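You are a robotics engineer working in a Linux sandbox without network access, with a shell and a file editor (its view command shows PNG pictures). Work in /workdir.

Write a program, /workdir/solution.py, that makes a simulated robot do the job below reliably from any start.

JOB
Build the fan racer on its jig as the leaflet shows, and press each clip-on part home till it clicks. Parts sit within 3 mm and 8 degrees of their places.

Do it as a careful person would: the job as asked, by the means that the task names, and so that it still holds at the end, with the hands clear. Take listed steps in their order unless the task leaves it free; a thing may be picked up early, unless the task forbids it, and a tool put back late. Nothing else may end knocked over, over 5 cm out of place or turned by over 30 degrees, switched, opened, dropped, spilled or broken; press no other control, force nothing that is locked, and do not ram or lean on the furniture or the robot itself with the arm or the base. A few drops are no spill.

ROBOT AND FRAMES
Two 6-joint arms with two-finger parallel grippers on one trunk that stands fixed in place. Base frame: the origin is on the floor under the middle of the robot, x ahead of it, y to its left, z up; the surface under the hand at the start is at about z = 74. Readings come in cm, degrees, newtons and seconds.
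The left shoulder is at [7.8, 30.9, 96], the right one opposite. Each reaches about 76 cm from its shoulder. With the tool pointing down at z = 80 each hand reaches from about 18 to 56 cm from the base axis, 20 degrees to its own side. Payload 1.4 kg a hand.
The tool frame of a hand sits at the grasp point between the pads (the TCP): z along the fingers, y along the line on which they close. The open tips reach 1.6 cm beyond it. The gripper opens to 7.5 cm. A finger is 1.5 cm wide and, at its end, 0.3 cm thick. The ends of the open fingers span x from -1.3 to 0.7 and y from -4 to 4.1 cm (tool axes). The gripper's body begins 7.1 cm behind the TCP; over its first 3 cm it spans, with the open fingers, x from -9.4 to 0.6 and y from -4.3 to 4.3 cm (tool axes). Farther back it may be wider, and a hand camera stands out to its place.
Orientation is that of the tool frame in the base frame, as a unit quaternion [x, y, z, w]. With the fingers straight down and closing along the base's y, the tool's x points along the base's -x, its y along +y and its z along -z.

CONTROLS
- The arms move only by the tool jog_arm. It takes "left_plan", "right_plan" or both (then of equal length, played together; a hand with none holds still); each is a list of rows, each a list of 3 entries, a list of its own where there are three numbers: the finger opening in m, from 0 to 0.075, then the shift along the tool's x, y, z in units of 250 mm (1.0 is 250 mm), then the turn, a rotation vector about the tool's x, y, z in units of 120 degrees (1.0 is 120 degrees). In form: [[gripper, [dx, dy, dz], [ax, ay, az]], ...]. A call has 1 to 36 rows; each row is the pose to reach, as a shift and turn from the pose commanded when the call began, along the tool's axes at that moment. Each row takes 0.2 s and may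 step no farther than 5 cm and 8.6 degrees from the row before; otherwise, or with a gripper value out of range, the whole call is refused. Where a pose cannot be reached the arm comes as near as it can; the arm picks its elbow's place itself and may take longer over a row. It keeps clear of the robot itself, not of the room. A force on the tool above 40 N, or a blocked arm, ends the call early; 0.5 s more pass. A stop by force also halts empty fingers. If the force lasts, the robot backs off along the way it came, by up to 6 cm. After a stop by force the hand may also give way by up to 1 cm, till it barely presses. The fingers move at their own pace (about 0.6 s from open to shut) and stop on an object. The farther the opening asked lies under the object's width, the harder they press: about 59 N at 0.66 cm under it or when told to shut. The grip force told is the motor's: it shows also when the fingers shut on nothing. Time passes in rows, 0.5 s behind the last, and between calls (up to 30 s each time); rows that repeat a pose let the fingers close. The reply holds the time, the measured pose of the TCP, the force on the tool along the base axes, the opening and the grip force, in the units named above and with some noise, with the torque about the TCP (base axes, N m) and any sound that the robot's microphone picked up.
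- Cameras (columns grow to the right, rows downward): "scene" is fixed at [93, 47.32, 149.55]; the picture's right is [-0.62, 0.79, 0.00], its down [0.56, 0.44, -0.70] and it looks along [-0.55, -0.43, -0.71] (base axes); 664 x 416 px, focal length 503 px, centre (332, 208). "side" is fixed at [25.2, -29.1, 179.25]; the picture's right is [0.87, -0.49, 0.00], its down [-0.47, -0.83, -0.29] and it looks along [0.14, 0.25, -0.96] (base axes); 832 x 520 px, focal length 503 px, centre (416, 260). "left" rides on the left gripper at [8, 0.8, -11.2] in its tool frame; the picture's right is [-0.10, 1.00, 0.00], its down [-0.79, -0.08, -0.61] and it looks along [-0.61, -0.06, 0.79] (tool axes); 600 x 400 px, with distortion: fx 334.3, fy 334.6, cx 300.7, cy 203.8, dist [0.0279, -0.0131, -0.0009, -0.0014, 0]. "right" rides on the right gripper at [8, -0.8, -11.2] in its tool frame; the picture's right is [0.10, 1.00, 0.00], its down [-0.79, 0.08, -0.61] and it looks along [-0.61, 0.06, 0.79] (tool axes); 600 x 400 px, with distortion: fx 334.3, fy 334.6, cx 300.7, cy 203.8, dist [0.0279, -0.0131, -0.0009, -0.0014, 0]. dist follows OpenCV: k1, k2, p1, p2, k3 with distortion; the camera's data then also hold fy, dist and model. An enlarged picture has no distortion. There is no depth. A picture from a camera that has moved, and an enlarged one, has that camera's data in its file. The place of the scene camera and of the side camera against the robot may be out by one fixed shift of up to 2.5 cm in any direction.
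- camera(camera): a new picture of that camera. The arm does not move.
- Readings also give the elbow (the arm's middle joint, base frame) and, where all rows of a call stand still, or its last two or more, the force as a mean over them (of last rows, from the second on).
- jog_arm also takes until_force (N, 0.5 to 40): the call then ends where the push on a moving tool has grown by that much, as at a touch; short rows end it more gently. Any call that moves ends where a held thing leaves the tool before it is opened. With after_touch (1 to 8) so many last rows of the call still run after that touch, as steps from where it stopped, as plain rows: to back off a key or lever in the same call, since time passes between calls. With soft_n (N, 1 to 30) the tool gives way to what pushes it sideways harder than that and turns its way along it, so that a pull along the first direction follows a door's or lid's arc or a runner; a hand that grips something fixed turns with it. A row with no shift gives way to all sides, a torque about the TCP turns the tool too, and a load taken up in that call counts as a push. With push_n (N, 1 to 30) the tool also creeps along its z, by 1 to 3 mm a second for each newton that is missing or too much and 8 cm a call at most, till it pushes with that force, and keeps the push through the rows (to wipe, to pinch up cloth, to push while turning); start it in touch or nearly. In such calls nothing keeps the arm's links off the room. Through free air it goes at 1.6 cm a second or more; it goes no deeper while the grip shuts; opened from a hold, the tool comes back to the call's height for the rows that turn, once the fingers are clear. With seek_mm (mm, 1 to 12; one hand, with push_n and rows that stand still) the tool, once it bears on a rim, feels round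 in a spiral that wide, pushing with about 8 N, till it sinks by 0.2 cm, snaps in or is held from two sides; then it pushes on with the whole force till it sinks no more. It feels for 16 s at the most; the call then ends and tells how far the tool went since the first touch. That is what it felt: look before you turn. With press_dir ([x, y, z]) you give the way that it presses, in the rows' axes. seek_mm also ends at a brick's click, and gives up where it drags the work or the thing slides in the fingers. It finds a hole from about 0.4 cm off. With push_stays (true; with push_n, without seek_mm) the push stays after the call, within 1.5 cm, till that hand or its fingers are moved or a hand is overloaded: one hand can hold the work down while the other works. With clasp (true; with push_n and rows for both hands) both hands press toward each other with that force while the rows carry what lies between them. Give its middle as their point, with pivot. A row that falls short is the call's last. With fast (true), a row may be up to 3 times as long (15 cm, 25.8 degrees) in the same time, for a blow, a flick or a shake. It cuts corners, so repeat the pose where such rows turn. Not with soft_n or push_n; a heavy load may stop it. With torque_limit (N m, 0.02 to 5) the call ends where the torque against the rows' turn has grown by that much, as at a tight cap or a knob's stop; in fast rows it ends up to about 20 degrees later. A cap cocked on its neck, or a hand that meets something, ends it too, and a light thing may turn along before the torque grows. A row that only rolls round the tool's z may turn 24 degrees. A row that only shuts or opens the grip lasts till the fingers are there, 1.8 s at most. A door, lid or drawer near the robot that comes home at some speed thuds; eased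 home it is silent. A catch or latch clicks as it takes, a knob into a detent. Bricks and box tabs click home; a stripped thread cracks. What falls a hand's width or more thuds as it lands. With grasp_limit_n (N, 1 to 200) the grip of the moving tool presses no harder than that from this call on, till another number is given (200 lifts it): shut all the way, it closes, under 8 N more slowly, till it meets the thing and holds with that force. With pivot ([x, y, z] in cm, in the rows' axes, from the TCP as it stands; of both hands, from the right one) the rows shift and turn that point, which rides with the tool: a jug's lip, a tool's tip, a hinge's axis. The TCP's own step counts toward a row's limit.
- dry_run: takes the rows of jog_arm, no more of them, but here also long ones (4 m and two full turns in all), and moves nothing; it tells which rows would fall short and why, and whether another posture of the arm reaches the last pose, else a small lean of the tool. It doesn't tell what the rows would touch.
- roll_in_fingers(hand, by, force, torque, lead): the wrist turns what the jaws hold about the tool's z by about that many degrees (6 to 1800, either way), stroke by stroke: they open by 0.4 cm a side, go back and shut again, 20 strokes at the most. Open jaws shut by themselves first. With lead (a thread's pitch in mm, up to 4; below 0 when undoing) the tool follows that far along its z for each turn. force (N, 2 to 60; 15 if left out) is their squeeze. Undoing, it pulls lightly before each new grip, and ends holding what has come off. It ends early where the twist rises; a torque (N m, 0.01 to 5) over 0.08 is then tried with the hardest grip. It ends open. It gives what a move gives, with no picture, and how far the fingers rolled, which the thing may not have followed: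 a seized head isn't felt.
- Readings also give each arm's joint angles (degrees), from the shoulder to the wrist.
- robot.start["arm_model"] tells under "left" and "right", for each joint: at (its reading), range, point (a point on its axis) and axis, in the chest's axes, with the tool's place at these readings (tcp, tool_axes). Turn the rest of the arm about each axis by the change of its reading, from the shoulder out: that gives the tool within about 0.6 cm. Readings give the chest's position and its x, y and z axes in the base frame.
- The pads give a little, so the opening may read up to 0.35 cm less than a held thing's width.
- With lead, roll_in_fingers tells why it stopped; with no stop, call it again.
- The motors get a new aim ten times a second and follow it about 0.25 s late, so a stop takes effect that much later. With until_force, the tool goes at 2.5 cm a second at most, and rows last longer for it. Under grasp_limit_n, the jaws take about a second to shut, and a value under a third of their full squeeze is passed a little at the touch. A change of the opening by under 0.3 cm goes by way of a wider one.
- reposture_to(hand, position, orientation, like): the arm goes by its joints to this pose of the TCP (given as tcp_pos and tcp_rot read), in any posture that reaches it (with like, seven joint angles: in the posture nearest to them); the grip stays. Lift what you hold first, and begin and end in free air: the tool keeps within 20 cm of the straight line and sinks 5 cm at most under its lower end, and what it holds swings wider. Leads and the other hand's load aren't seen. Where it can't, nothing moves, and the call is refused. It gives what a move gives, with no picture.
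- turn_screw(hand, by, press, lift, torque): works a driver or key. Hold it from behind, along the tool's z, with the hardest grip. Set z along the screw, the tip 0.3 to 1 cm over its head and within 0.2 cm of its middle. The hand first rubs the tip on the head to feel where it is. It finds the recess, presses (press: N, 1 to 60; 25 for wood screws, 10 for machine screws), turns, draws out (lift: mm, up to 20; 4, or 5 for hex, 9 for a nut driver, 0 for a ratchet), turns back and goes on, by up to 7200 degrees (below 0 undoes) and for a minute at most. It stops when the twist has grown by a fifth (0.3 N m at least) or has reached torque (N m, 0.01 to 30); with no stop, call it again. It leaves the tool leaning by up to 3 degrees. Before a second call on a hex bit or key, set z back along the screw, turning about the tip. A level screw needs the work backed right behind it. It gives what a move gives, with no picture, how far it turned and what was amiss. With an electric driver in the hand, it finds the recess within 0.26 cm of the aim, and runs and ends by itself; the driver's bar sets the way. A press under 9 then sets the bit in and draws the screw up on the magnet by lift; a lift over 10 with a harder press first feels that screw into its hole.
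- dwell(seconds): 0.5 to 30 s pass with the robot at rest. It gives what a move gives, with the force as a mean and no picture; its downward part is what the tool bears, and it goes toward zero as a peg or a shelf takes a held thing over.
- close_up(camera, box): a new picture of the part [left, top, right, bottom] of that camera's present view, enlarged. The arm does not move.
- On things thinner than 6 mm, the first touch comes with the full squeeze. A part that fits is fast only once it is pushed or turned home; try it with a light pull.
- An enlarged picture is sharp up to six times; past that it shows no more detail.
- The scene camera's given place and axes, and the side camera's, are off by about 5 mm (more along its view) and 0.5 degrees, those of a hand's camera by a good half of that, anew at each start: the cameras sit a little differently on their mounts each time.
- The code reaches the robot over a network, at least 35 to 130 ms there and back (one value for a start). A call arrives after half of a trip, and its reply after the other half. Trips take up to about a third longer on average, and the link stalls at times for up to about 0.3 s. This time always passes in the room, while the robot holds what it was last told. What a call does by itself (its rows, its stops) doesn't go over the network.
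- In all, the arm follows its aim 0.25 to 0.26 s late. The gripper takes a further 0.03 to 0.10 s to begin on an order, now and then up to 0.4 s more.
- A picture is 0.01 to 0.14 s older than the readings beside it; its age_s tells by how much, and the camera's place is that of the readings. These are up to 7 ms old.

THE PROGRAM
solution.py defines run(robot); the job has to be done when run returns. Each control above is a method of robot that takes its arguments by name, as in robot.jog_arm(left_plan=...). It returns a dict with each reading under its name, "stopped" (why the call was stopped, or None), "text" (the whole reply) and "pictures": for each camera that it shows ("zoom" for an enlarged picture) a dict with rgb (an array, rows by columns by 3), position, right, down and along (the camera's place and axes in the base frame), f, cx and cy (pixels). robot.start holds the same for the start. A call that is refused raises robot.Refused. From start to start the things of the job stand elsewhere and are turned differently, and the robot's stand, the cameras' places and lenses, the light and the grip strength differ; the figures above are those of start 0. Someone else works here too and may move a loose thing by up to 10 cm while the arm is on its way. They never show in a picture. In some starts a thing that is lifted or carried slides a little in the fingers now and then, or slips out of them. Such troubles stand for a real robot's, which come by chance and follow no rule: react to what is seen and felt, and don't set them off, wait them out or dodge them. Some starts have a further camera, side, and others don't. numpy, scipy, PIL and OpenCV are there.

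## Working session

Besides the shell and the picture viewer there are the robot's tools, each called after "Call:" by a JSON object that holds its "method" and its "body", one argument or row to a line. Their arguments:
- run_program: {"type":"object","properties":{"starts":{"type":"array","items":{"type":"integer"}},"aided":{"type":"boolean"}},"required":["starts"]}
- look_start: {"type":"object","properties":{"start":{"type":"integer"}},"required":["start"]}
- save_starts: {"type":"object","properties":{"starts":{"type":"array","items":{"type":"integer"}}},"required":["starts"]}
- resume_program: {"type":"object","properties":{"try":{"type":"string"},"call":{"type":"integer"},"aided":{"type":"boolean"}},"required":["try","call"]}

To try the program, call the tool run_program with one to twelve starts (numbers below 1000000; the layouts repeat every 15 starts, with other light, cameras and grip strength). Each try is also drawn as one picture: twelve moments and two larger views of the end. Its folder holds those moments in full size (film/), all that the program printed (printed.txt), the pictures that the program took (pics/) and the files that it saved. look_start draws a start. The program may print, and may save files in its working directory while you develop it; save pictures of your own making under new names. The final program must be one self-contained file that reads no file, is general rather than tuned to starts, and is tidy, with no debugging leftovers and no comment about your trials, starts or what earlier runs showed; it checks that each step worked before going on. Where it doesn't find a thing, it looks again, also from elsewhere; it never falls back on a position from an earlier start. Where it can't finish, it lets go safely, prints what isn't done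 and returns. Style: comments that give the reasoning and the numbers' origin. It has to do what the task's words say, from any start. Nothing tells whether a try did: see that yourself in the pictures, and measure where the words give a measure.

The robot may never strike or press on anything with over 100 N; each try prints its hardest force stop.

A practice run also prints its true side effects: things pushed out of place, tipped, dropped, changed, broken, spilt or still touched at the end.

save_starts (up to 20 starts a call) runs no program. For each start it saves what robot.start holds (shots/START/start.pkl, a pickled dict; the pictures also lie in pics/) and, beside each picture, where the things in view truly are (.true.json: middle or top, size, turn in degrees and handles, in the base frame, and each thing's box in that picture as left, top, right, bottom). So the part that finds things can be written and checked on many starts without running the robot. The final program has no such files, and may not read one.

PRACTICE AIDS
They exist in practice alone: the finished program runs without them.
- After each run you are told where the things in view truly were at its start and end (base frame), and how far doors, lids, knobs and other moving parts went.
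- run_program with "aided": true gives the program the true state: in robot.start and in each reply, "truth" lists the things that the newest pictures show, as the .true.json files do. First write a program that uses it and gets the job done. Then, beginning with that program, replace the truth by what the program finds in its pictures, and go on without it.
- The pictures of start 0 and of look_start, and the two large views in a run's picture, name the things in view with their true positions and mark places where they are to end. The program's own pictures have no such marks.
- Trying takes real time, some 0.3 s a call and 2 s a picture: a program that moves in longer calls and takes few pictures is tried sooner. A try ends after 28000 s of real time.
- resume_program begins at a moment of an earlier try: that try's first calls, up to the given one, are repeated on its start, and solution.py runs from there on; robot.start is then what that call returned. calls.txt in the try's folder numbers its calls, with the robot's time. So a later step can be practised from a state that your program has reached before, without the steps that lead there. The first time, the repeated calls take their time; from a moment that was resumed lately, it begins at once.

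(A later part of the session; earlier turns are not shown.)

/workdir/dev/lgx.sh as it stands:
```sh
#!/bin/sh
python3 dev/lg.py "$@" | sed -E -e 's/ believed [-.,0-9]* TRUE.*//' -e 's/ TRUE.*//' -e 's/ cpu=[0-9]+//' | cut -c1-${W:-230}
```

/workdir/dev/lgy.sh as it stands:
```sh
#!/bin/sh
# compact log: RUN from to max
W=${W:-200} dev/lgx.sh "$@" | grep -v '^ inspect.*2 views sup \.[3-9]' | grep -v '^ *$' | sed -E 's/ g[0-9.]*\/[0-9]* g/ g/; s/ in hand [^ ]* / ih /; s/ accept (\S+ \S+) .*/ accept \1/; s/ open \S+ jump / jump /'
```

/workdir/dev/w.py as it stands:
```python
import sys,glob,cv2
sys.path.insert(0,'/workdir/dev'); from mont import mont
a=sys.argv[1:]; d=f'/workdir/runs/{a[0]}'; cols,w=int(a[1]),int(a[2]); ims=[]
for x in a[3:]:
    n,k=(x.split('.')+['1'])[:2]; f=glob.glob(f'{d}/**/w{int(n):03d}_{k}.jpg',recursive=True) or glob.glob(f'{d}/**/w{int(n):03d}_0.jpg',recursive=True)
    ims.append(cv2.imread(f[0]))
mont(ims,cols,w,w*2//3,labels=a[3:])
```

```bash
cd /workdir && W=300 dev/lgy.sh 029_start30 5 6 30; W=300 dev/lgy.sh 029_start39 8 9 12;  W=300 dev/lgy.sh 029_start42 11 12 16; W=200 dev/lgy.sh 029_start43 5 6 16 | grep -v miss; python3 dev/w.py 029_start39 4 450 152.1 153.1 155.1 156.1 157.1 158.1; cp dev/v.png dev/v2.png;  python3 dev/w.py 029_start30 4 450 79.0 80.0 81.0 82.0 83.0 84.0 85.0 86.0;  python3 -c "
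import cv2,numpy as np
cv2.imwrite('dev/v.png',np.vstack([cv2.imread('dev/v2.png'),cv2.imread('dev/v.png')]))"
```

```text
STEP 5 jumper t=391
 take right cost 8.2 w 2.60/3.2 weak 1.8 tilt 30 [.72 .02 1] [.64 .02 1] g2.52/56 off .08 sup .48 ih .04,0,0 79
   (unlocked .09/173 .03/88 doubt 1.0) 80
 in (-.07,.46) (-.03,.22) (.01,.16) (-.09,.32) F0:.13,-.16,.69 <snap> F3:.24,-.46,.02 HOME 85
 jump -.04,-.08,.04 TR arm was stopped: stopped in row 7 (right hand): the force on the tool passed its limit at 40 N (the readings are from after the stop); the commanded pose is now the measured one 85
 TR arm was stopped: stopped in row 12 (right hand): the arm was blocked; the commanded pose is now the measured one 85
 accept .06 2.5
STEP 6 strap t=474
 take left cost 5.7 w 4.82/7.1 weak 1.6 tilt 18 [.59 .07 0] [.46 .07 1] g4.79/56 off .25 sup .38 ih -.12,.03,-.01 92
 (noslid .28>.34 .43 2) h.28 in (noslid .40>.47 .43 2) (-.09,.14) (noslid .39>.43 .38 2) (-.10,-.07) (-.09,0) <snap> F0:-.02,.09,-.03 HOME 97
 jump -.17,.15,.42 end .57 accept .20 1.4
STEP 8 lamp t=962
 take left cost 8.5 w 1.50/3.8 weak 3.3 tilt 7 [.52 .05 1] [.50 .05 1] g1.37/52 off .07 sup .44 ih .01,-.10,.05 153
 in (noslid .26>.39 .75 29) h.26 (noslid .28>.64 .69 26) h.28 (.02,-.09) SLID .19 25.8,.1,.0° -.01,-.41,-.66 157
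 (-.07,-.02) <snap> F0:-.09,.02,.70 HOME 157
 jump -.03,.21,.18 end .33 accept .12 1.3
STEP 9 lamp t=1021
 take left cost 8.1 w 1.50/3.8 weak 3.4 tilt 1 [.48 .05 1] [.52 .05 1] g1.31/59 off .11 sup .49 ih .02,.03,.16 163
 in (.03,.04) <snap> F0:.06,-.04,.11 HOME 166
 jump .02,.06,.15 end .36 accept .24 3.5
STEP 11 motor t=686
 take right cost 11.7 w 2.76/5.1 weak 3.5 tilt 30 [.37 .03 1] [.43 .04 0] g2.63/54 off .08 sup .47 ih -.08,.02,-.08 141
 in (-.02,.01) F0:.12,-.29,.56 F3:.15,-.33,.62 F6:.22,-.36,.67 miss 144
 in (-.03,.08) F0:.05,-.23,.57 F3:.11,-.28,.61 F6:.17,-.30,.65 miss 146
  in [-.05  .1 ] (.03,-.05) F0:.09,-.22,.67 F3:.15,-.27,.68 F6:.22,-.28,.68 miss 148
  in [.15 .1 ] (.11,-.10) (.11,-.12) (.02,-.08) F0:.24,-.17,.62 F3:.33,-.22,.65 F6:.36,-.26,.67 miss 152
  in [-.2  -.05] (.07,-.04) F0:-.11,-.17,.07 snug .11,-.22,-.06 HOME 154
 jump .03,-.03,-.03 end .42 accept .19 .5
 gauge .42 -.8,.4,-.4° -.06,-.17,0 159
STEP 12 clamp t=853
 take right cost 5.0 w 4.20/6.5 weak 1.4 tilt 24 [.71 .08 1] [.69 .08 1] g4.13/55 off .15 sup .62 ih -.02,.01,.04 164
 in (.06,.05) F0:.04,-.02,.40 HOME 167
 jump -.01,0,.01 end .63 accept .12 .3
STEP 5 jumper t=413
 take right cost 4.6 w 2.60/4.9 weak 1.6 tilt 12 [.85 .01 1] [.81 .02 0] g2.54/58 off .07 sup .46 ih -.11,.09,.17 81
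 jump -.01,-.03,-.01 set down at [ -5. -10.   0.] tilt 0 sup .86 .1,-.0,.6° -.26,-.14,.03 108
 take right cost 5.3 w 2.60/4.9 weak 1.9 tilt 30 [.86 0 0] [.84 .02 0] g2.52/56 off .18 sup .59 ih -.09,.02,.08 111
 in (.16,-.05) (.06,-.02) <snap> F0:-.10,.05,0 HOME 115
 jump .14,.15,.17 end .59 accept .05 .5
STEP 6 strap t=673
```

View /workdir/dev/v.png

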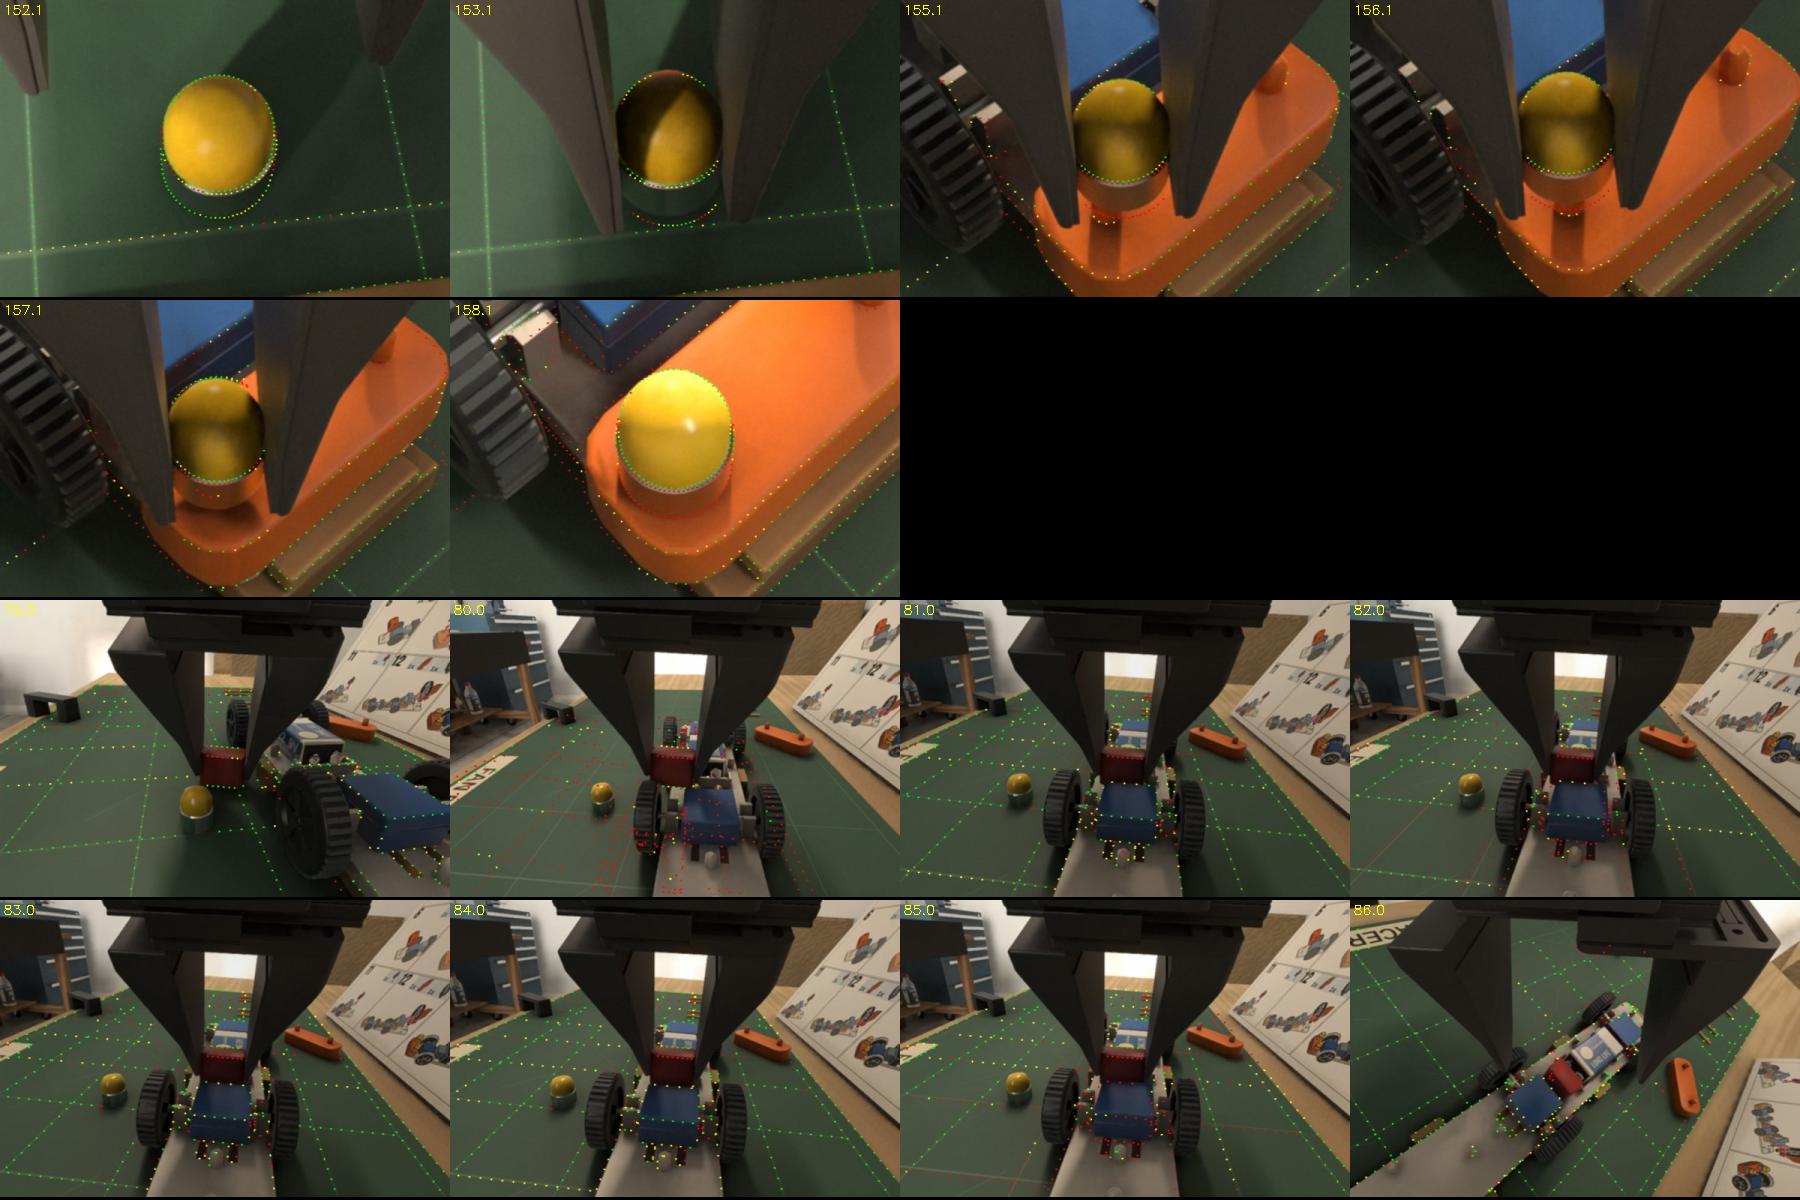

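```bash
cd /workdir; wc -l src/*.py; cat src/d_arm.py
```

```text
   228 src/a_geo.py
   187 src/b_models.py
    80 src/b_parts.py
   361 src/c_fit.py
   268 src/d_arm.py
   352 src/e_plan.py
   279 src/f_find.py
   388 src/g_bench.py
   322 src/h_job.py
   238 src/i_run.py
  2703 total

# ---------------------------------------------------------------------------------------------
# The arms. Their joints here are: azimuth, shoulder, elbow, wrist pitch, wrist side and roll (degrees).
# ---------------------------------------------------------------------------------------------
# The links' sizes follow from the robot's arm model. The limits keep some degrees from the joints' ends,
# and the elbow away from the stretched arm.
SIDES = dict(left=1, right=-1)
UPPER_ARM, FOREARM, CRANK, WRIST_LINK = 26.4, 25.224, 13.762, 7.4
WRIST_TO_TCP = np.array([4.4, 0, 16.63])
LOWEST, HIGHEST = np.array([-95, -40, 30, -85, -80, -114]), np.array([95, 110, 165, 85, 80, 114])
# Friction: a joint comes to rest this far behind its aim when it has turned down, or up (measured in free air).
LAG = np.array([[-0.22, -1.08, -0.55, -0.45, -0.41, -0.35], [0.25, 0.78, 0.68, 0.45, 0.41, 0.35]])
STIFFNESS = np.array([80, 80, 80, 10, 10, 10])      # N m per radian that a joint is held off its aim
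WIDEST = 7.5
BEAM = (14, 89)         # the x of its front and the z of its top


def shoulder_of(side):
    return np.array([6.0, 30.0 * SIDES[side], 96.0])


def forward(side, joints):
    """The tool's pose at some joint angles, and how it turns and shifts per degree of each."""
    azimuth, shoulder, elbow, pitch, lean, roll = np.moveaxis(rad(joints), -1, 0)[..., None]
    out, across = np.cos(azimuth) * EX + np.sin(azimuth) * EY, np.cos(azimuth) * EY - np.sin(azimuth) * EX
    toward = lambda angle: np.sin(angle) * out + np.cos(angle) * EZ
    link = toward(shoulder + elbow + pitch)
    steps = [0 * out + shoulder_of(side), 2 * out, UPPER_ARM * toward(shoulder),
             FOREARM * toward(shoulder + elbow - rad(CRANK)), WRIST_LINK * link, 0 * out]
    hinges = np.cumsum(np.stack(steps, -2), -2)
    z, level = np.cos(lean) * link + np.sin(lean) * across, np.cross(across, link)
    x = np.cos(roll) * level + np.sin(roll) * np.cross(z, level)
    T = np.zeros(x.shape[:-1] + (4, 4)) + np.eye(4)
    T[..., :3, :3] = np.stack([x, np.cross(z, x), z], -1)
    T[..., :3, 3] = hinges[..., 5, :] + T[..., :3, :3] @ WRIST_TO_TCP
    axes = np.stack([0 * out + EZ, across, across, across, -level, z], -2)
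    rates = np.concatenate([axes, np.cross(axes, T[..., None, :3, 3] - hinges)], -1)
    return T, rad(np.swapaxes(rates, -1, -2))


def inverse(side, T):
    """The joint angles for some tool poses. Out of reach, the arm points that way with its elbow at 25 degrees."""
    x, z = T[..., :3, 0], T[..., :3, 2]
    wrist = T[..., :3, 3] - T[..., :3, :3] @ WRIST_TO_TCP - shoulder_of(side)
    out = unit(wrist * (1, 1, 0))
    across = np.cross(EZ, out)
    dot = lambda a, b: (a * b).sum(-1)
    link = unit(z - dot(z, across)[..., None] * across)
    far, high = dot(wrist - WRIST_LINK * link, out) - 2, (wrist - WRIST_LINK * link)[..., 2]
    bend = np.arccos(np.clip((far ** 2 + high ** 2 - UPPER_ARM ** 2 - FOREARM ** 2) / (2 * UPPER_ARM * FOREARM), -1, 0.98))
    shoulder = np.arctan2(far, high) - np.arctan2(FOREARM * np.sin(bend), UPPER_ARM + FOREARM * np.cos(bend))
    elbow, level = bend + rad(CRANK), np.cross(across, link)
    pitch = np.arctan2(dot(link, out), link[..., 2]) % (2 * np.pi) - shoulder - elbow
    return deg(np.stack([np.arctan2(out[..., 1], out[..., 0]), shoulder, elbow, pitch, np.arcsin(np.clip(dot(z, across), -1, 1)),
                         np.arctan2(dot(x, np.cross(z, level)), dot(x, level))], -1))


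def leeway(joints):
    """How many degrees the joint that is nearest to its limit has left."""
    return np.minimum(joints - LOWEST, HIGHEST - joints).min(-1)


def own_room(side, joints):
    """How many cm the hand has left before the robot stops it. As dry runs tell, the camera, the wrist and the
    corners of the gripper's body must keep 5 cm from the beam that bears the arms, and 10 cm from the shoulder."""
    T = forward(side, joints)[0]
    points = np.array([-WRIST_TO_TCP, (8.3, 0, -11.5), *product((-8, -1), (-4, 4), [-9])]) @ T[:, :3, :3].swapaxes(1, 2) + T[:, None, :3, 3]
    beam = norm(np.maximum(points[..., ::2] - BEAM, 0), axis=-1) - 5
    shoulder = norm((points - shoulder_of(side))[..., :2], axis=-1) - (18, 10, 10, 10, 10, 10)      # nearer, the azimuth would whip round
    return np.minimum(beam, shoulder).min(1)


class Flex:
    """How an arm's true pose differs from its readings, learnt by a Kalman filter from its camera.

    Each joint is off by a constant, by its sag, by a gain, by the play in its gears and by a remainder
    that is forgotten as the arm moves on. The robot's place and the tool's mount are a little off too."""

    def __init__(self, side):
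        self.side = side
        self.values = np.zeros(42)
        self.values[18:24] = (-0.15, 0, 0, 0, -0.1, -0.1)
        self.rest = np.array([0.1, 0.12, 0.15, 0.2, 0.2, 0.25])
        self.spread = np.diag(np.r_[[2] * 6, 0.01, [0.8] * 4, 0.01, [0.2] * 6, [0.06] * 6, self.rest,
                                    0.003, 0.003, 0.01, 1.5, 1.5, 0.7, [0.005] * 3, [0.3] * 3] ** 2)

    def features(self, joints, slack):
        levers = deg(forward(self.side, joints)[1][..., 5, :]) / (1, 50, 30, 15, 15, 15)
        terms = (1, levers, rad(joints - (0, 30, 90, 45, 0, 0)), slack, 1)
        return np.stack(np.broadcast_arrays(*terms), -2)

    def bend(self, joints, slack=0):
        return (self.features(joints, slack) * self.values[:30].reshape(5, 6)).sum(-2)

    @property
    def play(self):
        return self.values[18:24]

    def mounts(self):
        return nudged(np.eye(4), self.values[30:36]), nudged(np.eye(4), self.values[36:])

    def tool(self, angles):
        """The tool's true pose at some true joint angles."""
        stand, mount = self.mounts()
        return stand @ forward(self.side, angles)[0] @ mount

    def angles(self, T):
        stand, mount = self.mounts()
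        return inverse(self.side, inv(stand) @ T @ inv(mount))

    def slopes(self, joints, slack, point):
        """How a frame that rides on the tool at this point turns and shifts with each of the values."""
        T, rates = forward(self.side, joints + self.bend(joints, slack))
        carried = lambda arm: np.block([[np.eye(3), np.zeros((3, 3))], [-skew(arm), np.eye(3)]])
        arm = T[:3, :3] @ point
        by_joints = np.hstack([rates * row for row in self.features(joints, slack)])
        return carried(arm) @ np.c_[by_joints, carried(T[:3, 3]), np.kron(np.eye(2), T[:3, :3])]

    def forget(self, travel):
        """The remainder is new after some 25 degrees of travel."""
        kept = np.ones(42)
        kept[24:30] = np.exp(-travel / 25)
        self.values *= kept
        self.spread *= np.outer(kept, kept)
        self.spread[24:30, 24:30] += np.diag(self.rest ** 2 * (1 - kept[24:30] ** 2))

    def unsettle(self, degrees):
        self.spread[24:30, 24:30] += np.diag((self.rest / self.rest[0] * degrees) ** 2)

    def learn(self, slopes, node):
        """Takes in what a fit has made of a node whose prior came from these slopes."""
        expected = slopes @ self.spread @ slopes.T
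        gain = self.spread @ slopes.T @ np.linalg.inv(expected)
        self.values += gain @ gap(node.T, node.prior)
        self.spread -= gain @ (expected - node.spread) @ gain.T


class Arm:
    """One arm, steered by its true joint angles: the readings plus what Flex adds to them."""

    def __init__(self, robot, side):
        self.robot, self.side, self.flex = robot, side, Flex(side)
        self.opening, self.slack, self.aim, self.barred = WIDEST, np.zeros(6), None, []
        self.joints = inverse(side, self.pose_in(robot.start))
        self.note(robot.start)
        self.eye_read = inv(self.pose_in(robot.start)) @ camera_pose(robot.start["pictures"][side])
        self.eye = self.eye_read.copy()

    def pose_in(self, reply):
        return pose(Rotation.from_quat(reply[f"{self.side}_tcp_rot"]).as_matrix(), reply[f"{self.side}_tcp_pos"])

    def note_pose(self, T):
        joints = inverse(self.side, T)
        self.slack = np.clip(self.slack + (joints - self.joints) / 0.15, -1, 1)     # the play is about 0.15 degrees each way
        self.flex.forget(norm(joints - self.joints))
        self.joints = joints

    def note(self, reply):
        self.note_pose(self.pose_in(reply))
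        self.width, self.force = reply[f"{self.side}_width"], np.array(reply[f"{self.side}_wrist_force"])
        self.reply = reply
        return reply

    @property
    def angles(self):
        return self.joints + self.flex.bend(self.joints, self.slack)

    @property
    def tool(self):
        return self.flex.tool(self.angles)

    def readings_for(self, angles):
        return angles - self.flex.bend(angles - self.flex.bend(angles))

    @property
    def astray(self):
        """Whether it has come to rest farther from its aim than friction accounts for."""
        return self.aim is None or np.abs(inverse(self.side, self.aim) - self.joints).max() > 4

    def regain_aim(self):
        """Rows count from the last aim, which is unknown after a stop or a row that fell short; a move to a given pose sets it anew."""
        self.aim = forward(self.side, self.joints)[0]
        with suppress(self.robot.refused):
            self.note(self.robot.reposture_to(hand=self.side, position=self.aim[:3, 3].tolist(),
                                              orientation=Rotation.from_matrix(self.aim[:3, :3]).as_quat().tolist()))

    def send(self, aims, **options):
        """Plays some aims (poses as the arm reads them), cut into rows that are short enough."""
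        rows, last = [], self.aim
        for aim in aims:
            step = gap(aim, last)
            count = int(max(norm(step[3:]) / 4.8, deg(norm(step[:3])) / 8.3)) + 1
            rows += [nudged(last, step * k / count) for k in range(1, count)] + [aim]
            last = aim
        for first in range(0, len(rows), 36):
            chunk = rows[first:first + 36]
            plan = [[self.opening / 100, (D[:3, 3] / 25).tolist(), (deg(logr(D)) / 120).tolist()] for D in inv(self.aim) @ chunk]
            self.aim = chunk[-1]
            self.note(self.robot.jog_arm(**{f"{self.side}_plan": plan}, **options))
            if self.reply["stopped"] or "out of reach" in self.reply["text"]:
                if not self.reply["stopped"]: LOG(" <SHORT", self.reply["text"].split("can: ")[-1].split(")")[0], self.joints.round(), ">", end="")  #D
                self.aim = None
                break
        return self.reply

    def aims_for(self, way):
        """The aims that take the joints along a way of true angles. A joint that is to move is aimed ahead
        by its friction and play; one that is to stay is aimed at the middle of its dead band."""
        aims, angles, slack = [], self.angles, self.slack
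        for goal in way:
            heading = np.sign(goal - angles) * (np.abs(goal - angles) > 0.012)
            angles, slack = np.where(heading, goal, angles), np.where(heading, heading, slack)
            joints = angles - self.flex.bend(self.readings_for(angles), slack)
            aims.append(joints + LAG.mean(0) + heading * (LAG[1] - LAG[0]) / 2)
        return list(forward(self.side, np.array(aims))[0])

    def follow(self, way, rest=0, **options):
        """The first row only takes up the dead bands; else the joints would start one after the other, and the tool swerve."""
        if self.aim is None:
            self.regain_aim()
        aims = self.aims_for([self.angles + np.clip(way[0] - self.angles, -0.015, 0.015), *way])
        return self.send(aims + aims[-1:] * rest, **options)

    def line_to(self, goal, step):
        """The true angles along the straight line to a pose, in steps that shrink toward its end."""
        start = self.tool
        twist = gap(goal, start)
        length, left = max(norm(twist[3:]), deg(norm(twist[:3])) / 3, 1e-6), [0.0]
        while left[0] + 1.5 * min(step, 0.25 + 0.7 * left[0]) < length:
            left.insert(0, left[0] + min(step, 0.25 + 0.7 * left[0]))
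        return list(self.flex.angles(np.array([nudged(start, twist * (1 - d / length)) for d in left])))

    def move(self, goal, step=2.5, **options):
        return self.follow(self.line_to(goal, step), **options)

    def settle(self, goal, back, within, point=(0, 0, TIP), tries=6):
        """Comes to a pose from the direction back, till a point on the tool is within so many cm of its
        place across that direction. The joints stick and slip, so each arrival differs by about a
        millimetre; coming anew leaves them all leaning the way on. The aim leads by little, as a miss that
        stays may be something in the way; and a part that has snapped in meanwhile isn't lifted again."""
        lead, snaps = np.zeros(3), self.robot.snaps
        for attempt in range(tries + 1):
            miss = apply(goal, point) - apply(self.tool, point)
            along = miss @ back
            off = norm(miss - along * back)
            if attempt == tries or self.robot.snaps > snaps or (off < within * (1 + 0.12 * attempt) and abs(along) < 0.15):
                return off
            lead += miss * (0.4 if attempt else 0)
            aside = lead - (lead @ back) * back
            lead = aside * min(0.15 / max(norm(aside), 1e-6), 1) + np.clip(lead @ back, -0.1, 0.4) * back
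            self.follow(self.flex.angles(np.array([moved(goal, lead + back * d) for d in (0.5, 0.5, 0.25, 0)])))

    def push(self, force, point, rows=2):
        """Bears on what the hand touches with a force that acts at a point. Each joint is aimed beyond where it
        is by its share of the load; an aim straight beyond the tool would make the soft wrist shove sideways."""
        if self.aim is None:
            self.regain_aim()
        load = np.r_[np.cross(point - self.tool[:3, 3], force), force] / 100
        lean, friction = deg(load @ deg(forward(self.side, self.angles)[1]) / STIFFNESS), (LAG[1] - LAG[0]) / 2
        aim = forward(self.side, self.joints + LAG.mean(0) + lean + np.clip(lean, -friction, friction))[0]
        return self.send([nudged(self.aim, gap(aim, self.aim) * k / rows) for k in range(1, rows + 1)])

    def grip(self, opening, **options):
        """Sets the fingers and waits for them."""
        self.opening = float(np.clip(opening, 0, WIDEST))
        if self.aim is None:
            self.regain_aim()
        return self.send([self.aim], **options)
```

```bash
cd /workdir; cat src/g_bench.py
```

```text
# ---------------------------------------------------------------------------------------------
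# The bench: what is where, and how the hands look and move about on it.
# ---------------------------------------------------------------------------------------------
class Trouble(Exception):
    """A step didn't work; the part has to be looked for again."""


class Part(Thing):
    """A part of the kit. It is sure once it has been inspected closely, till something touches it."""

    def __init__(self, kind, T):
        super().__init__(SHAPES[kind], T, 0)
        self.kind, self.sure, self.step, self.clipped, self.detours = kind, False, None, False, 0

    @property
    def centre(self):
        return apply(self.node.T, self.shape.middle)


def spread_of(degrees, cm, axes=np.eye(3)):
    both = np.kron(np.eye(2), axes)
    return both @ np.diag(np.r_[rad(np.ones(3) * degrees), np.ones(3) * cm] ** 2) @ both.T


def tool_axes(heading, tilt, roll=0):
    """The tool pointing down, leant outward by tilt along a heading, and rolled."""
    return turn(EZ, heading) @ turn(EY, 180 - tilt) @ turn(EZ, roll)


def hand_model(opening):
    """What the hand hides from its own camera."""
    return Shape(fingers_model(opening, HIDDEN, 0.1) + [box((-9.4, 0.7), (-4.8, 4.8), (-11, -6.9), HIDDEN, trust=0)])


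def leaning(slants, step):
    """Frames whose z points down, straight or at some slants toward headings a step apart, each rolled in many ways."""
    ways = [(0, 0)] + list(product(range(0, 360, step), slants))
    return np.array([tool_axes(heading, slant, roll) for heading, slant in ways for roll in range(0, 360, 20)])


SIGHT_LINES, PRODDING_LINES = leaning((15, 30, 42, 54), 30), leaning((14, 28, 40, 50, 60, 68), 15)
PAST_THE_TIPS = unit([0, -0.15, 1])     # a ray of a hand's camera that passes just beyond the fingertips


class Listener:
    """Stands in for the robot and counts the clips that hold: one snaps as it takes and pops as it lets go."""

    def __init__(self, robot):
        self.robot, self.start, self.refused = robot, robot.start, robot.Refused
        self.snaps = self.clicks = 0

    def __getattr__(self, control):
        def call(**arguments):
            reply = getattr(self.robot, control)(**arguments)
            for line in reply["text"].splitlines():
                if line.startswith("heard"):
                    self.snaps += line.count("snap")
                    self.clicks += line.count("snap") - line.count("pop")
                    LOG(f" <{line[7:]} {control} t={reply.get('time')}>", end="")  #D
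            return reply
        return call


class Bench:
    """The robot, and what it knows of the things on the table."""

    def __init__(self, robot):
        self.robot = Listener(robot)
        self.arms = [Arm(self.robot, side) for side in SIDES]
        self.rng, self.tints = np.random.default_rng(0), dict.fromkeys(SIDES, np.zeros(3))
        self.parts, self.hands, self.lost, self.shunned, self.mapped = [], [], [], [], (None, None)
        self.arm, self.held, self.hold, self.leaflet = self.arms[0], None, None, None

    def lay_out(self, mat):
        """Besides the table there are the beam that bears the arms, and the walls of the room beside it."""
        self.mat, self.car = mat, mat @ CHASSIS_ON_MAT
        self.chassis = Thing(CHASSIS_SHAPE, self.car)
        self.fixed = [Thing(MAT_SHAPE, mat, lines=MAT_LINES), self.chassis]
        self.room = [([box((0, BEAM[0]), (-42, 42), (0, BEAM[1] + 2), ROOM)], np.eye(4)),
                     ([box((-70, 70), (s * 62, s * 90), (-70, 70), ROOM) for s in BOTH], mat)]

    @property
    def things(self):
        return self.fixed + self.parts + self.hands

    def space(self, *without, unknown=()):
        """The heights of all that isn't held. Unknown are places where a part as tall as the guard might stand."""
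        solids = [(t.shape, t.node.T) for t in self.things if t not in (*without, self.held)] + self.room
        # The leaflet stands somewhere behind the mat; till it has been seen, all of that side is left alone.
        leaflets = [self.leaflet] if self.leaflet is not None else [self.mat @ shift(19, y, -1.2) for y in (-12, 20)]
        solids += [(LEAFLET_SHAPE, T) for T in leaflets]
        if len(unknown):
            (x0, y0, _), (x1, y1, _) = unknown.min(0), unknown.max(0)
            solids.append(([box((x0 - 2, x1 + 2), (y0 - 2, y1 + 2), (TABLE_Z, MAT_Z + 8.5), ROOM)], np.eye(4)))
        key = np.round([T @ np.r_[shape[0].middle, 1] + T[0] for shape, T in solids], 2).tolist()
        if key != self.mapped[0]:
            self.mapped = key, Space(solids)
        return self.mapped[1]

    # ---- moving

    def check(self, reply):
        if reply["stopped"]:
            raise Trouble(f"the arm was stopped: {reply['stopped']}")

    def way_to(self, arm, goal, space):
        """The true angles on a swing to a pose, drawn up and in as far as it takes to pass 2 cm clear of everything."""
        start, end = arm.angles, arm.flex.angles(goal)
        load = apply(arm.eye @ self.hold, self.held.shape.hull) if self.held and arm is self.arm else np.zeros((0, 3))
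        ramp, best = np.linspace(0, 1, 40)[:, None], None
        for up, fold in ((0, 0), (4, 3), (8, 4), (8, 12), (14, 8), (14, 20), (22, 15), (22, 30), (32, 30), (32, 50)):
            raised = [np.clip(a + (0, -up, fold, (up - fold) / 2, 0, 0), np.minimum(LOWEST, a), np.maximum(HIGHEST, a)) for a in (start, end)]
            corners = [start, *raised, end]
            way = np.vstack([a + (b - a) * ramp[::step] for a, b, step in zip(corners, corners[1:], (3, 1, 3))])
            tools = arm.flex.tool(way)
            carried = load @ tools[:, :3, :3].swapaxes(1, 2) + tools[:, None, :3, 3]
            points = np.concatenate([*gripper_points(tools, max(arm.opening, arm.width), 0), carried], 1)
            steps = np.array([apart(a, b) for a, b in zip(tools, tools[1:])])
            rows = np.r_[0, np.cumsum((steps / (4.2, 7.4)).max(1) + 1e-9)]
            wide, near = space.clearance(points, 6), space.clearance(points, 4)
            wanted = np.minimum(np.minimum(wide[0] + rows, wide[-1] + rows[-1] - rows), 1.0)
            own = own_room(arm.side, way - arm.flex.values[:6])
            short = max((wanted - wide).max(), 3 * (min(near[0], near[-1], 0.5) - near).max(), (min(own[0], own[-1], 0) - own.min()) / 2)
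            if best is None or short < best[0]:
                best = short, way, rows
            if short < 0.2:
                break
        short, way, rows = best
        if short > 1.5: self.log(f"   (way short by {short:.1f})")  #D
        marks = np.r_[np.linspace(0, max(rows[-1] - 0.4, 0), int(rows[-1]) + 2)[1:], rows[-1]]
        return np.array([np.interp(marks, rows, joint) for joint in way.T]).T

    def swing(self, arm, goal, space):
        for _ in range(2):
            self.check(arm.follow(self.way_to(arm, goal, space), rest=1))
            if not arm.astray:
                return
            self.log("   (astray)", arm.joints, arm.aim is None or inverse(arm.side, arm.aim))  #D
            arm.regain_aim()
        arm.barred.append(goal)
        raise Trouble(f"the {arm.side} arm doesn't get where it is sent")

    def park(self, arm, space):
        side = SIDES[arm.side]
        goal = moved(tool_axes(30 * side, 10), (29, 44 * side, 101))
        if norm(arm.tool[:3, 3] - goal[:3, 3]) > 8:
            self.swing(arm, goal, space)

    def travel(self, arm, goal, space=None):
        """Brings one arm to a pose; the other makes way first."""
        space = space or self.space()
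        for other in self.arms:
            if other is not arm:
                self.park(other, space)
        self.arm = arm
        self.swing(arm, goal, space)

    # ---- looking

    def picture(self, camera, view=None, point=None, radius=0):
        """A camera's whole picture, or the part of a view of it that lies within radius of a point."""
        height, width = self.robot.start["pictures"][camera]["rgb"].shape[:2]
        size = np.array([width, height])
        middle, half = size / 2, size / 2
        if view is not None:
            half = half * np.clip(radius * view.f / norm(point - view.eye.T[:3, 3]) / half[1], 1 / 6, 1)
            middle = np.clip(view.pixels(point), half, size - half)
        return self.robot.close_up(camera=camera, box=[int(v) for v in np.r_[middle - half, middle + half]])["pictures"]["zoom"]

    def closer(self, view, point, radius):
        return View(self.picture(self.arm.side, view, point, radius), view.eye, view.tint, view.hand)

    def expect(self, view):
        """Places the hand's camera, and the part that is held, where the arm's readings put them."""
        arm = self.arm
        view.slopes = arm.flex.slopes(arm.joints, arm.slack, arm.eye[:3, 3])
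        view.eye = Node(arm.tool @ arm.eye, spread=view.slopes @ arm.flex.spread @ view.slopes.T)
        if self.held:
            self.held.node = Node(view.eye.T @ self.hold)
        view.tint = mat_tint(view, self.things)

    def hand_view(self):
        """A picture of the hand's camera, with the camera placed by the mat and the chassis in it. Where
        those aren't made out, it isn't locked and stays where the readings put it."""
        arm = self.arm
        picture = self.picture(arm.side)
        arm.note_pose(camera_pose(picture) @ inv(arm.eye_read))
        arm.flex.unsettle(0.04)
        view, spread = View(picture, None, self.tints[arm.side], (hand_model(arm.width), inv(arm.eye))), arm.flex.spread.copy()
        for again in range(3):
            self.expect(view)
            at_point = arm.flex.slopes(arm.joints, arm.slack, 6 * EZ)[3:]
            doubt = np.sqrt(np.trace(at_point @ arm.flex.spread @ at_point.T))
            if doubt > 0.7 or again:
                align_roughly(view, self.things, self.rng)
                view.tint = mat_tint(view, self.things)
            fit = Fit([view], self.things, (1.2, 0.7, 0.4, 0.2) if doubt > 0.3 or again else (0.5, 0.25))
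            # A fit that has gone astray finds under a tenth of the edges. One that is a square of the mat off misses the chassis.
            (lines, line_count, _), (edges, edge_count, _) = fit.support(printed=True), fit.support(self.chassis)
            view.locked = (edges > 0.25 and edge_count > 30) or (lines > 0.2 and line_count > 15 and doubt < 2 and (edges > 0.1 or edge_count < 60))
            if view.locked:
                self.tints[arm.side] = view.tint
                return view
            arm.flex.unsettle(0.3)
        self.log(f"   (unlocked {lines:.2f}/{line_count} {edges:.2f}/{edge_count} doubt {doubt:.1f})", self.shots + 1)  #D
        arm.flex.spread = spread
        self.expect(view)
        return view

    def look(self):
        """A view from where the hand is, which also tells the arm more about itself."""
        view = self.hand_view()
        fit = None  #D
        if view.locked:
            fit = Fit([view], self.things, (0.12,))
            self.arm.flex.learn(view.slopes, view.eye)
        self.watch(fit, [view])  #D
        view.eye = Node(view.eye.T)
        return view

    def measure(self, part, belief):
        """Measures a lying part anew, from a belief (a node), and returns the share of its edges that were found."""
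        view = self.hand_view()
        part.node = belief
        views, weight, part.weight = [view, self.closer(view, part.centre, part.shape.radius + 0.8)], part.weight, 1.0
        fit = Fit(views, self.things, (0.4, 0.2, 0.1, 0.06))
        self.watch(fit, views)  #D
        self.arm.flex.learn(view.slopes, view.eye)
        part.node, part.weight = Node(part.node.T), weight
        return fit.support(part)[0]

    def calibrate(self, arm, space):
        """Looks at the chassis from two postures, and finds the open fingers in the picture, which tells how
        the camera sits on its mount."""
        side, locks = SIDES[arm.side], 0
        for ahead, aside, tilt, roll in ((-8, 8, 12, 0), (-10, 8, 28, 25), (-12, 3, 20, -20), (-9, 12, 10, 40), (-13, 6, 30, 0)):
            self.travel(arm, moved(tool_axes(-10 * side, tilt, roll * side), self.car[:3, 3] + (ahead, aside * side, 13)), space)
            view = self.look()
            locks += view.locked
            if locks < 2 or not view.locked:
                continue
            view.hand = None
            fingers = Thing(fingers_model(arm.width, BLACK), Node(view.eye.T @ inv(arm.eye), 0.25, 0.3))
            fit = Fit([view], self.things + [fingers], (0.6, 0.35, 0.2, 0.1, 0.06), spacing=4)
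            self.log("cal", arm.side, round(fit.support(fingers)[0], 2), arm.flex.values[33:36], arm.flex.values[:6])  #D
            if fit.support(fingers)[0] > 0.3:
                before, arm.eye = arm.eye, inv(fingers.node.T) @ view.eye.T
                arm.flex.values[36:] = gap(arm.flex.mounts()[1] @ before @ inv(arm.eye), np.eye(4))
                return
        if locks < 2:
            raise Trouble(f"the {arm.side} camera doesn't make out the chassis")

    # ---- finding the parts

    def lookouts(self, arm, space, eyes):
        """The tool poses that put a camera's ray past the fingertips along the z of some frames, and their costs."""
        tools = eyes @ pose(aligning(PAST_THE_TIPS, EZ)) @ inv(arm.eye)
        costs = stance_costs(arm, space, tools, WIDEST, 0, 0 * EZ)
        costs[space.clearance(gripper_points(tools, WIDEST, 0)[0], 6) < 0] = np.inf
        return tools, costs

    def look_at(self, point, radius, earlier):
        """Views a point from close by and aslant, from a side that the earlier views don't show."""
        space, ways, options = self.space(), -SIGHT_LINES[:, :3, 2], []
        dislike = 8 * np.abs(ways[:, 2] - (0.68 if earlier else 0.8))
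        dislike += 5 * (space.clearance(point + ways[:, None] * (radius + np.arange(0.5, 12, 0.5))[:, None], 3) < 0)
        for view in earlier:
            dislike += 12 * np.maximum(ways @ unit(view.eye.T[:3, 3] - point) - 0.65, 0)
        for arm, distance in product(self.arms, (19, 23, 28, 34)):
            tools, costs = self.lookouts(arm, space, shift(*point) @ SIGHT_LINES @ shift(0, 0, -distance))
            costs += dislike + distance / 4 + norm(arm.flex.angles(tools) - arm.angles, axis=1) / 80 + (arm is not self.arm)
            options.append((costs.min(), arm, tools[costs.argmin()]))
        cost, arm, tool = min(options, key=lambda option: option[0])
        if not np.isfinite(cost):
            raise Trouble("neither camera gets a sight of it")
        arm.opening = WIDEST
        self.travel(arm, tool, space)
        return self.look()

    def tour(self, space, places):
        """A few pairs of an arm and a tool pose from which the cameras see some places about twice each."""
        options, sights, prices = [], [], []
        for arm in self.arms:
            eyes = self.rng.choice(SIGHT_LINES, 4000)
            eyes[:, :3, 3] = self.rng.choice(places, 4000) - eyes[:, :3, 2] * self.rng.uniform(24, 34, (4000, 1))
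            tools, costs = self.lookouts(arm, space, eyes)
            tools, costs = tools[costs < 5], costs[costs < 5]
            view = View(self.robot.start["pictures"][arm.side], Node(arm.eye))
            grid = view.grid(10).swapaxes(0, 1)
            free = cast(arm.eye[:3, 3], view.rays(grid.reshape(-1, 2)), [(hand_model(0), np.eye(4))])[1] < 0
            free = cv2.erode(np.pad(free.reshape(grid.shape[:2]), 1).astype(np.uint8), np.ones((5, 5)))
            pixels = view.pixels((places - tools[:, None, :3, 3]) @ tools[:, :3, :3])
            cells = np.clip(pixels / 10 + 1, 0, np.array(free.shape) - 1).astype(int)
            rays = (tools @ arm.eye)[:, None, :3, 3] - places
            sharp = np.minimum(30 / norm(rays, axis=-1), 1) ** 2 * (unit(rays)[..., 2] > 0.55)
            options += [(arm, tool) for tool in tools]
            sights.append(free[cells[..., 0], cells[..., 1]] * sharp)
            prices.append(costs)
        sights, prices, need, chosen = np.vstack(sights), np.concatenate(prices), np.ones(len(places)), []
        while options and len(chosen) < 18 and np.mean(need > 0.2) > 0.02:
            best = (sights @ need / (1 + prices / 8)).argmax()
            chosen.append(options[best])
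            need, prices[best] = need * (1 - 0.75 * sights[best]), np.inf
        return sorted(chosen, key=lambda option: (option[0].side, -abs(option[1][1, 3])))

    def places(self, point, reach, ground):
        """A grid of the places within reach of a point, a centimetre over the ground. Nothing lies
        beyond the table's near edge, and the arms reach nothing that is far behind the mat."""
        low, high = apply(self.mat, [(-19.5, -58, 0), (28, 58, 0)])
        xs, ys, _ = (np.arange(max(c - reach, a), min(c + reach, b), 0.5) for c, a, b in zip(np.clip(point, low, high), low, high))
        grid = level_grid(xs, ys, 0.0)
        grid[..., 2] = np.maximum(ground.height(grid), TABLE_Z) + 1
        return grid

    def ground(self):
        """What a loose part may lie on."""
        return Space([(t.shape, t.node.T) for t in self.fixed + [part for part in self.parts if part.step is not None]])

    def missing(self):
        kinds = [kind for kind, _ in STEPS]
        for part in self.parts:
            kinds.remove(part.kind)
        return kinds

    def forget(self, part):
        self.log("   LOST", part.kind, apply(inv(self.mat), part.centre))  #D
        self.parts.remove(part)
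        self.lost.append(part.centre)

    def clues(self, views, but=None):
        """The clues in some views for what isn't known. Loose parts that they show to be gone are forgotten."""
        clues = [Clues(view, self.fixed) for view in views]
        for part in [part for part in self.parts if part is not but and part.step is None and is_gone(clues, part)]:
            self.forget(part)
        known = [part for part in self.parts if part is not but] + ([] if self.leaflet is None else [Thing(LEAFLET_SHAPE, self.leaflet)])
        for clue, thing in product(clues, known):
            clue.cover(thing)
        return clues

    def survey(self, point, reach):
        """Looks over the table within reach of a point for the parts that are missing."""
        ground, views = self.ground(), []
        places = self.places(point, reach, ground)
        likely = places[::6, ::6].reshape(-1, 3)
        likely = likely[(np.abs(apply(inv(self.mat), likely)[:, :2]) < (21, 46)).all(1) | (reach < 30)]
        space = self.space(unknown=likely)
        for arm, tool in self.tour(space, likely):
            arm.opening = 0.0       # shut fingers hide less
            self.travel(arm, tool, space)
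            views.append(self.look())
        clues = self.clues(views)
        if self.leaflet is None and reach > 30:
            self.leaflet = find_leaflet(clues, self.mat)
            clues = self.clues(views)
        found = identify(clues, places, self.missing(), ground, self.rng, self.shunned) if clues else []
        self.log(f"survey {reach}: {len(views)} views", "" if reach > 30 else [(k, (inv(self.mat) @ T)[:2, 3].round().tolist()) for k, T in found], end=" ")  #D
        self.parts += [Part(kind, T) for kind, T in found]
        self.log("missing", self.missing())  #D

    def inspect(self, part):
        """Finds out just how a part lies, from as many sides as it takes; it is forgotten if it isn't there."""
        views, close, verdict, ground = [], [], None, self.ground()
        centre, radius = part.centre, part.shape.radius
        for count in range(1, 7):
            views.append(self.look_at(centre, radius, views))
            close.append(self.closer(views[-1], centre, radius + 1.5))
            self.watch(None, close[-1:], 1)  #D
            if count < 2:
                continue
            clues = self.clues(views, but=part)
            searches = [Search(part.kind, clues, patch, ground, self.rng)
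                        for patch in patches(clues, self.places(centre, 4 + radius / 2, ground), KINDS[part.kind].paint)]
            search = max(searches, key=lambda s: s.merit, default=None)
            if search is None or search.share < FAINT:
                break
            verdict = Verdict(search, close, [Thing(t.shape, t.node.T, 0) for t in self.things if t is not part])
            found = apply(verdict.T if verdict.support > 0.2 else search.poses[0], part.shape.middle)
            # A close-up that was aimed beside the part shows too little of it.
            centred, centre = norm(found - centre) < 2 or count > 2, found
            if verdict.support > 0.28 and verdict.margin > 0.04 and centred or count > 3 and verdict.support < 0.2:
                break
        self.log(f" inspect {part.kind} {count} views", verdict and f"sup {verdict.support:.2f} margin {verdict.margin:.2f} at {apply(inv(self.mat), centre).round(1)} tilt {deg(np.arccos(min(verdict.T[2, 2], 1))):.0f}", self.shots)  #D
        if verdict is None or verdict.support < 0.2:
            self.shunned += [(part.kind, centre)] * (verdict is not None)
            self.forget(part)
            raise Trouble(f"the {part.kind} isn't where it was thought to be")
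        part.node, part.sure = Node(verdict.T), True
```

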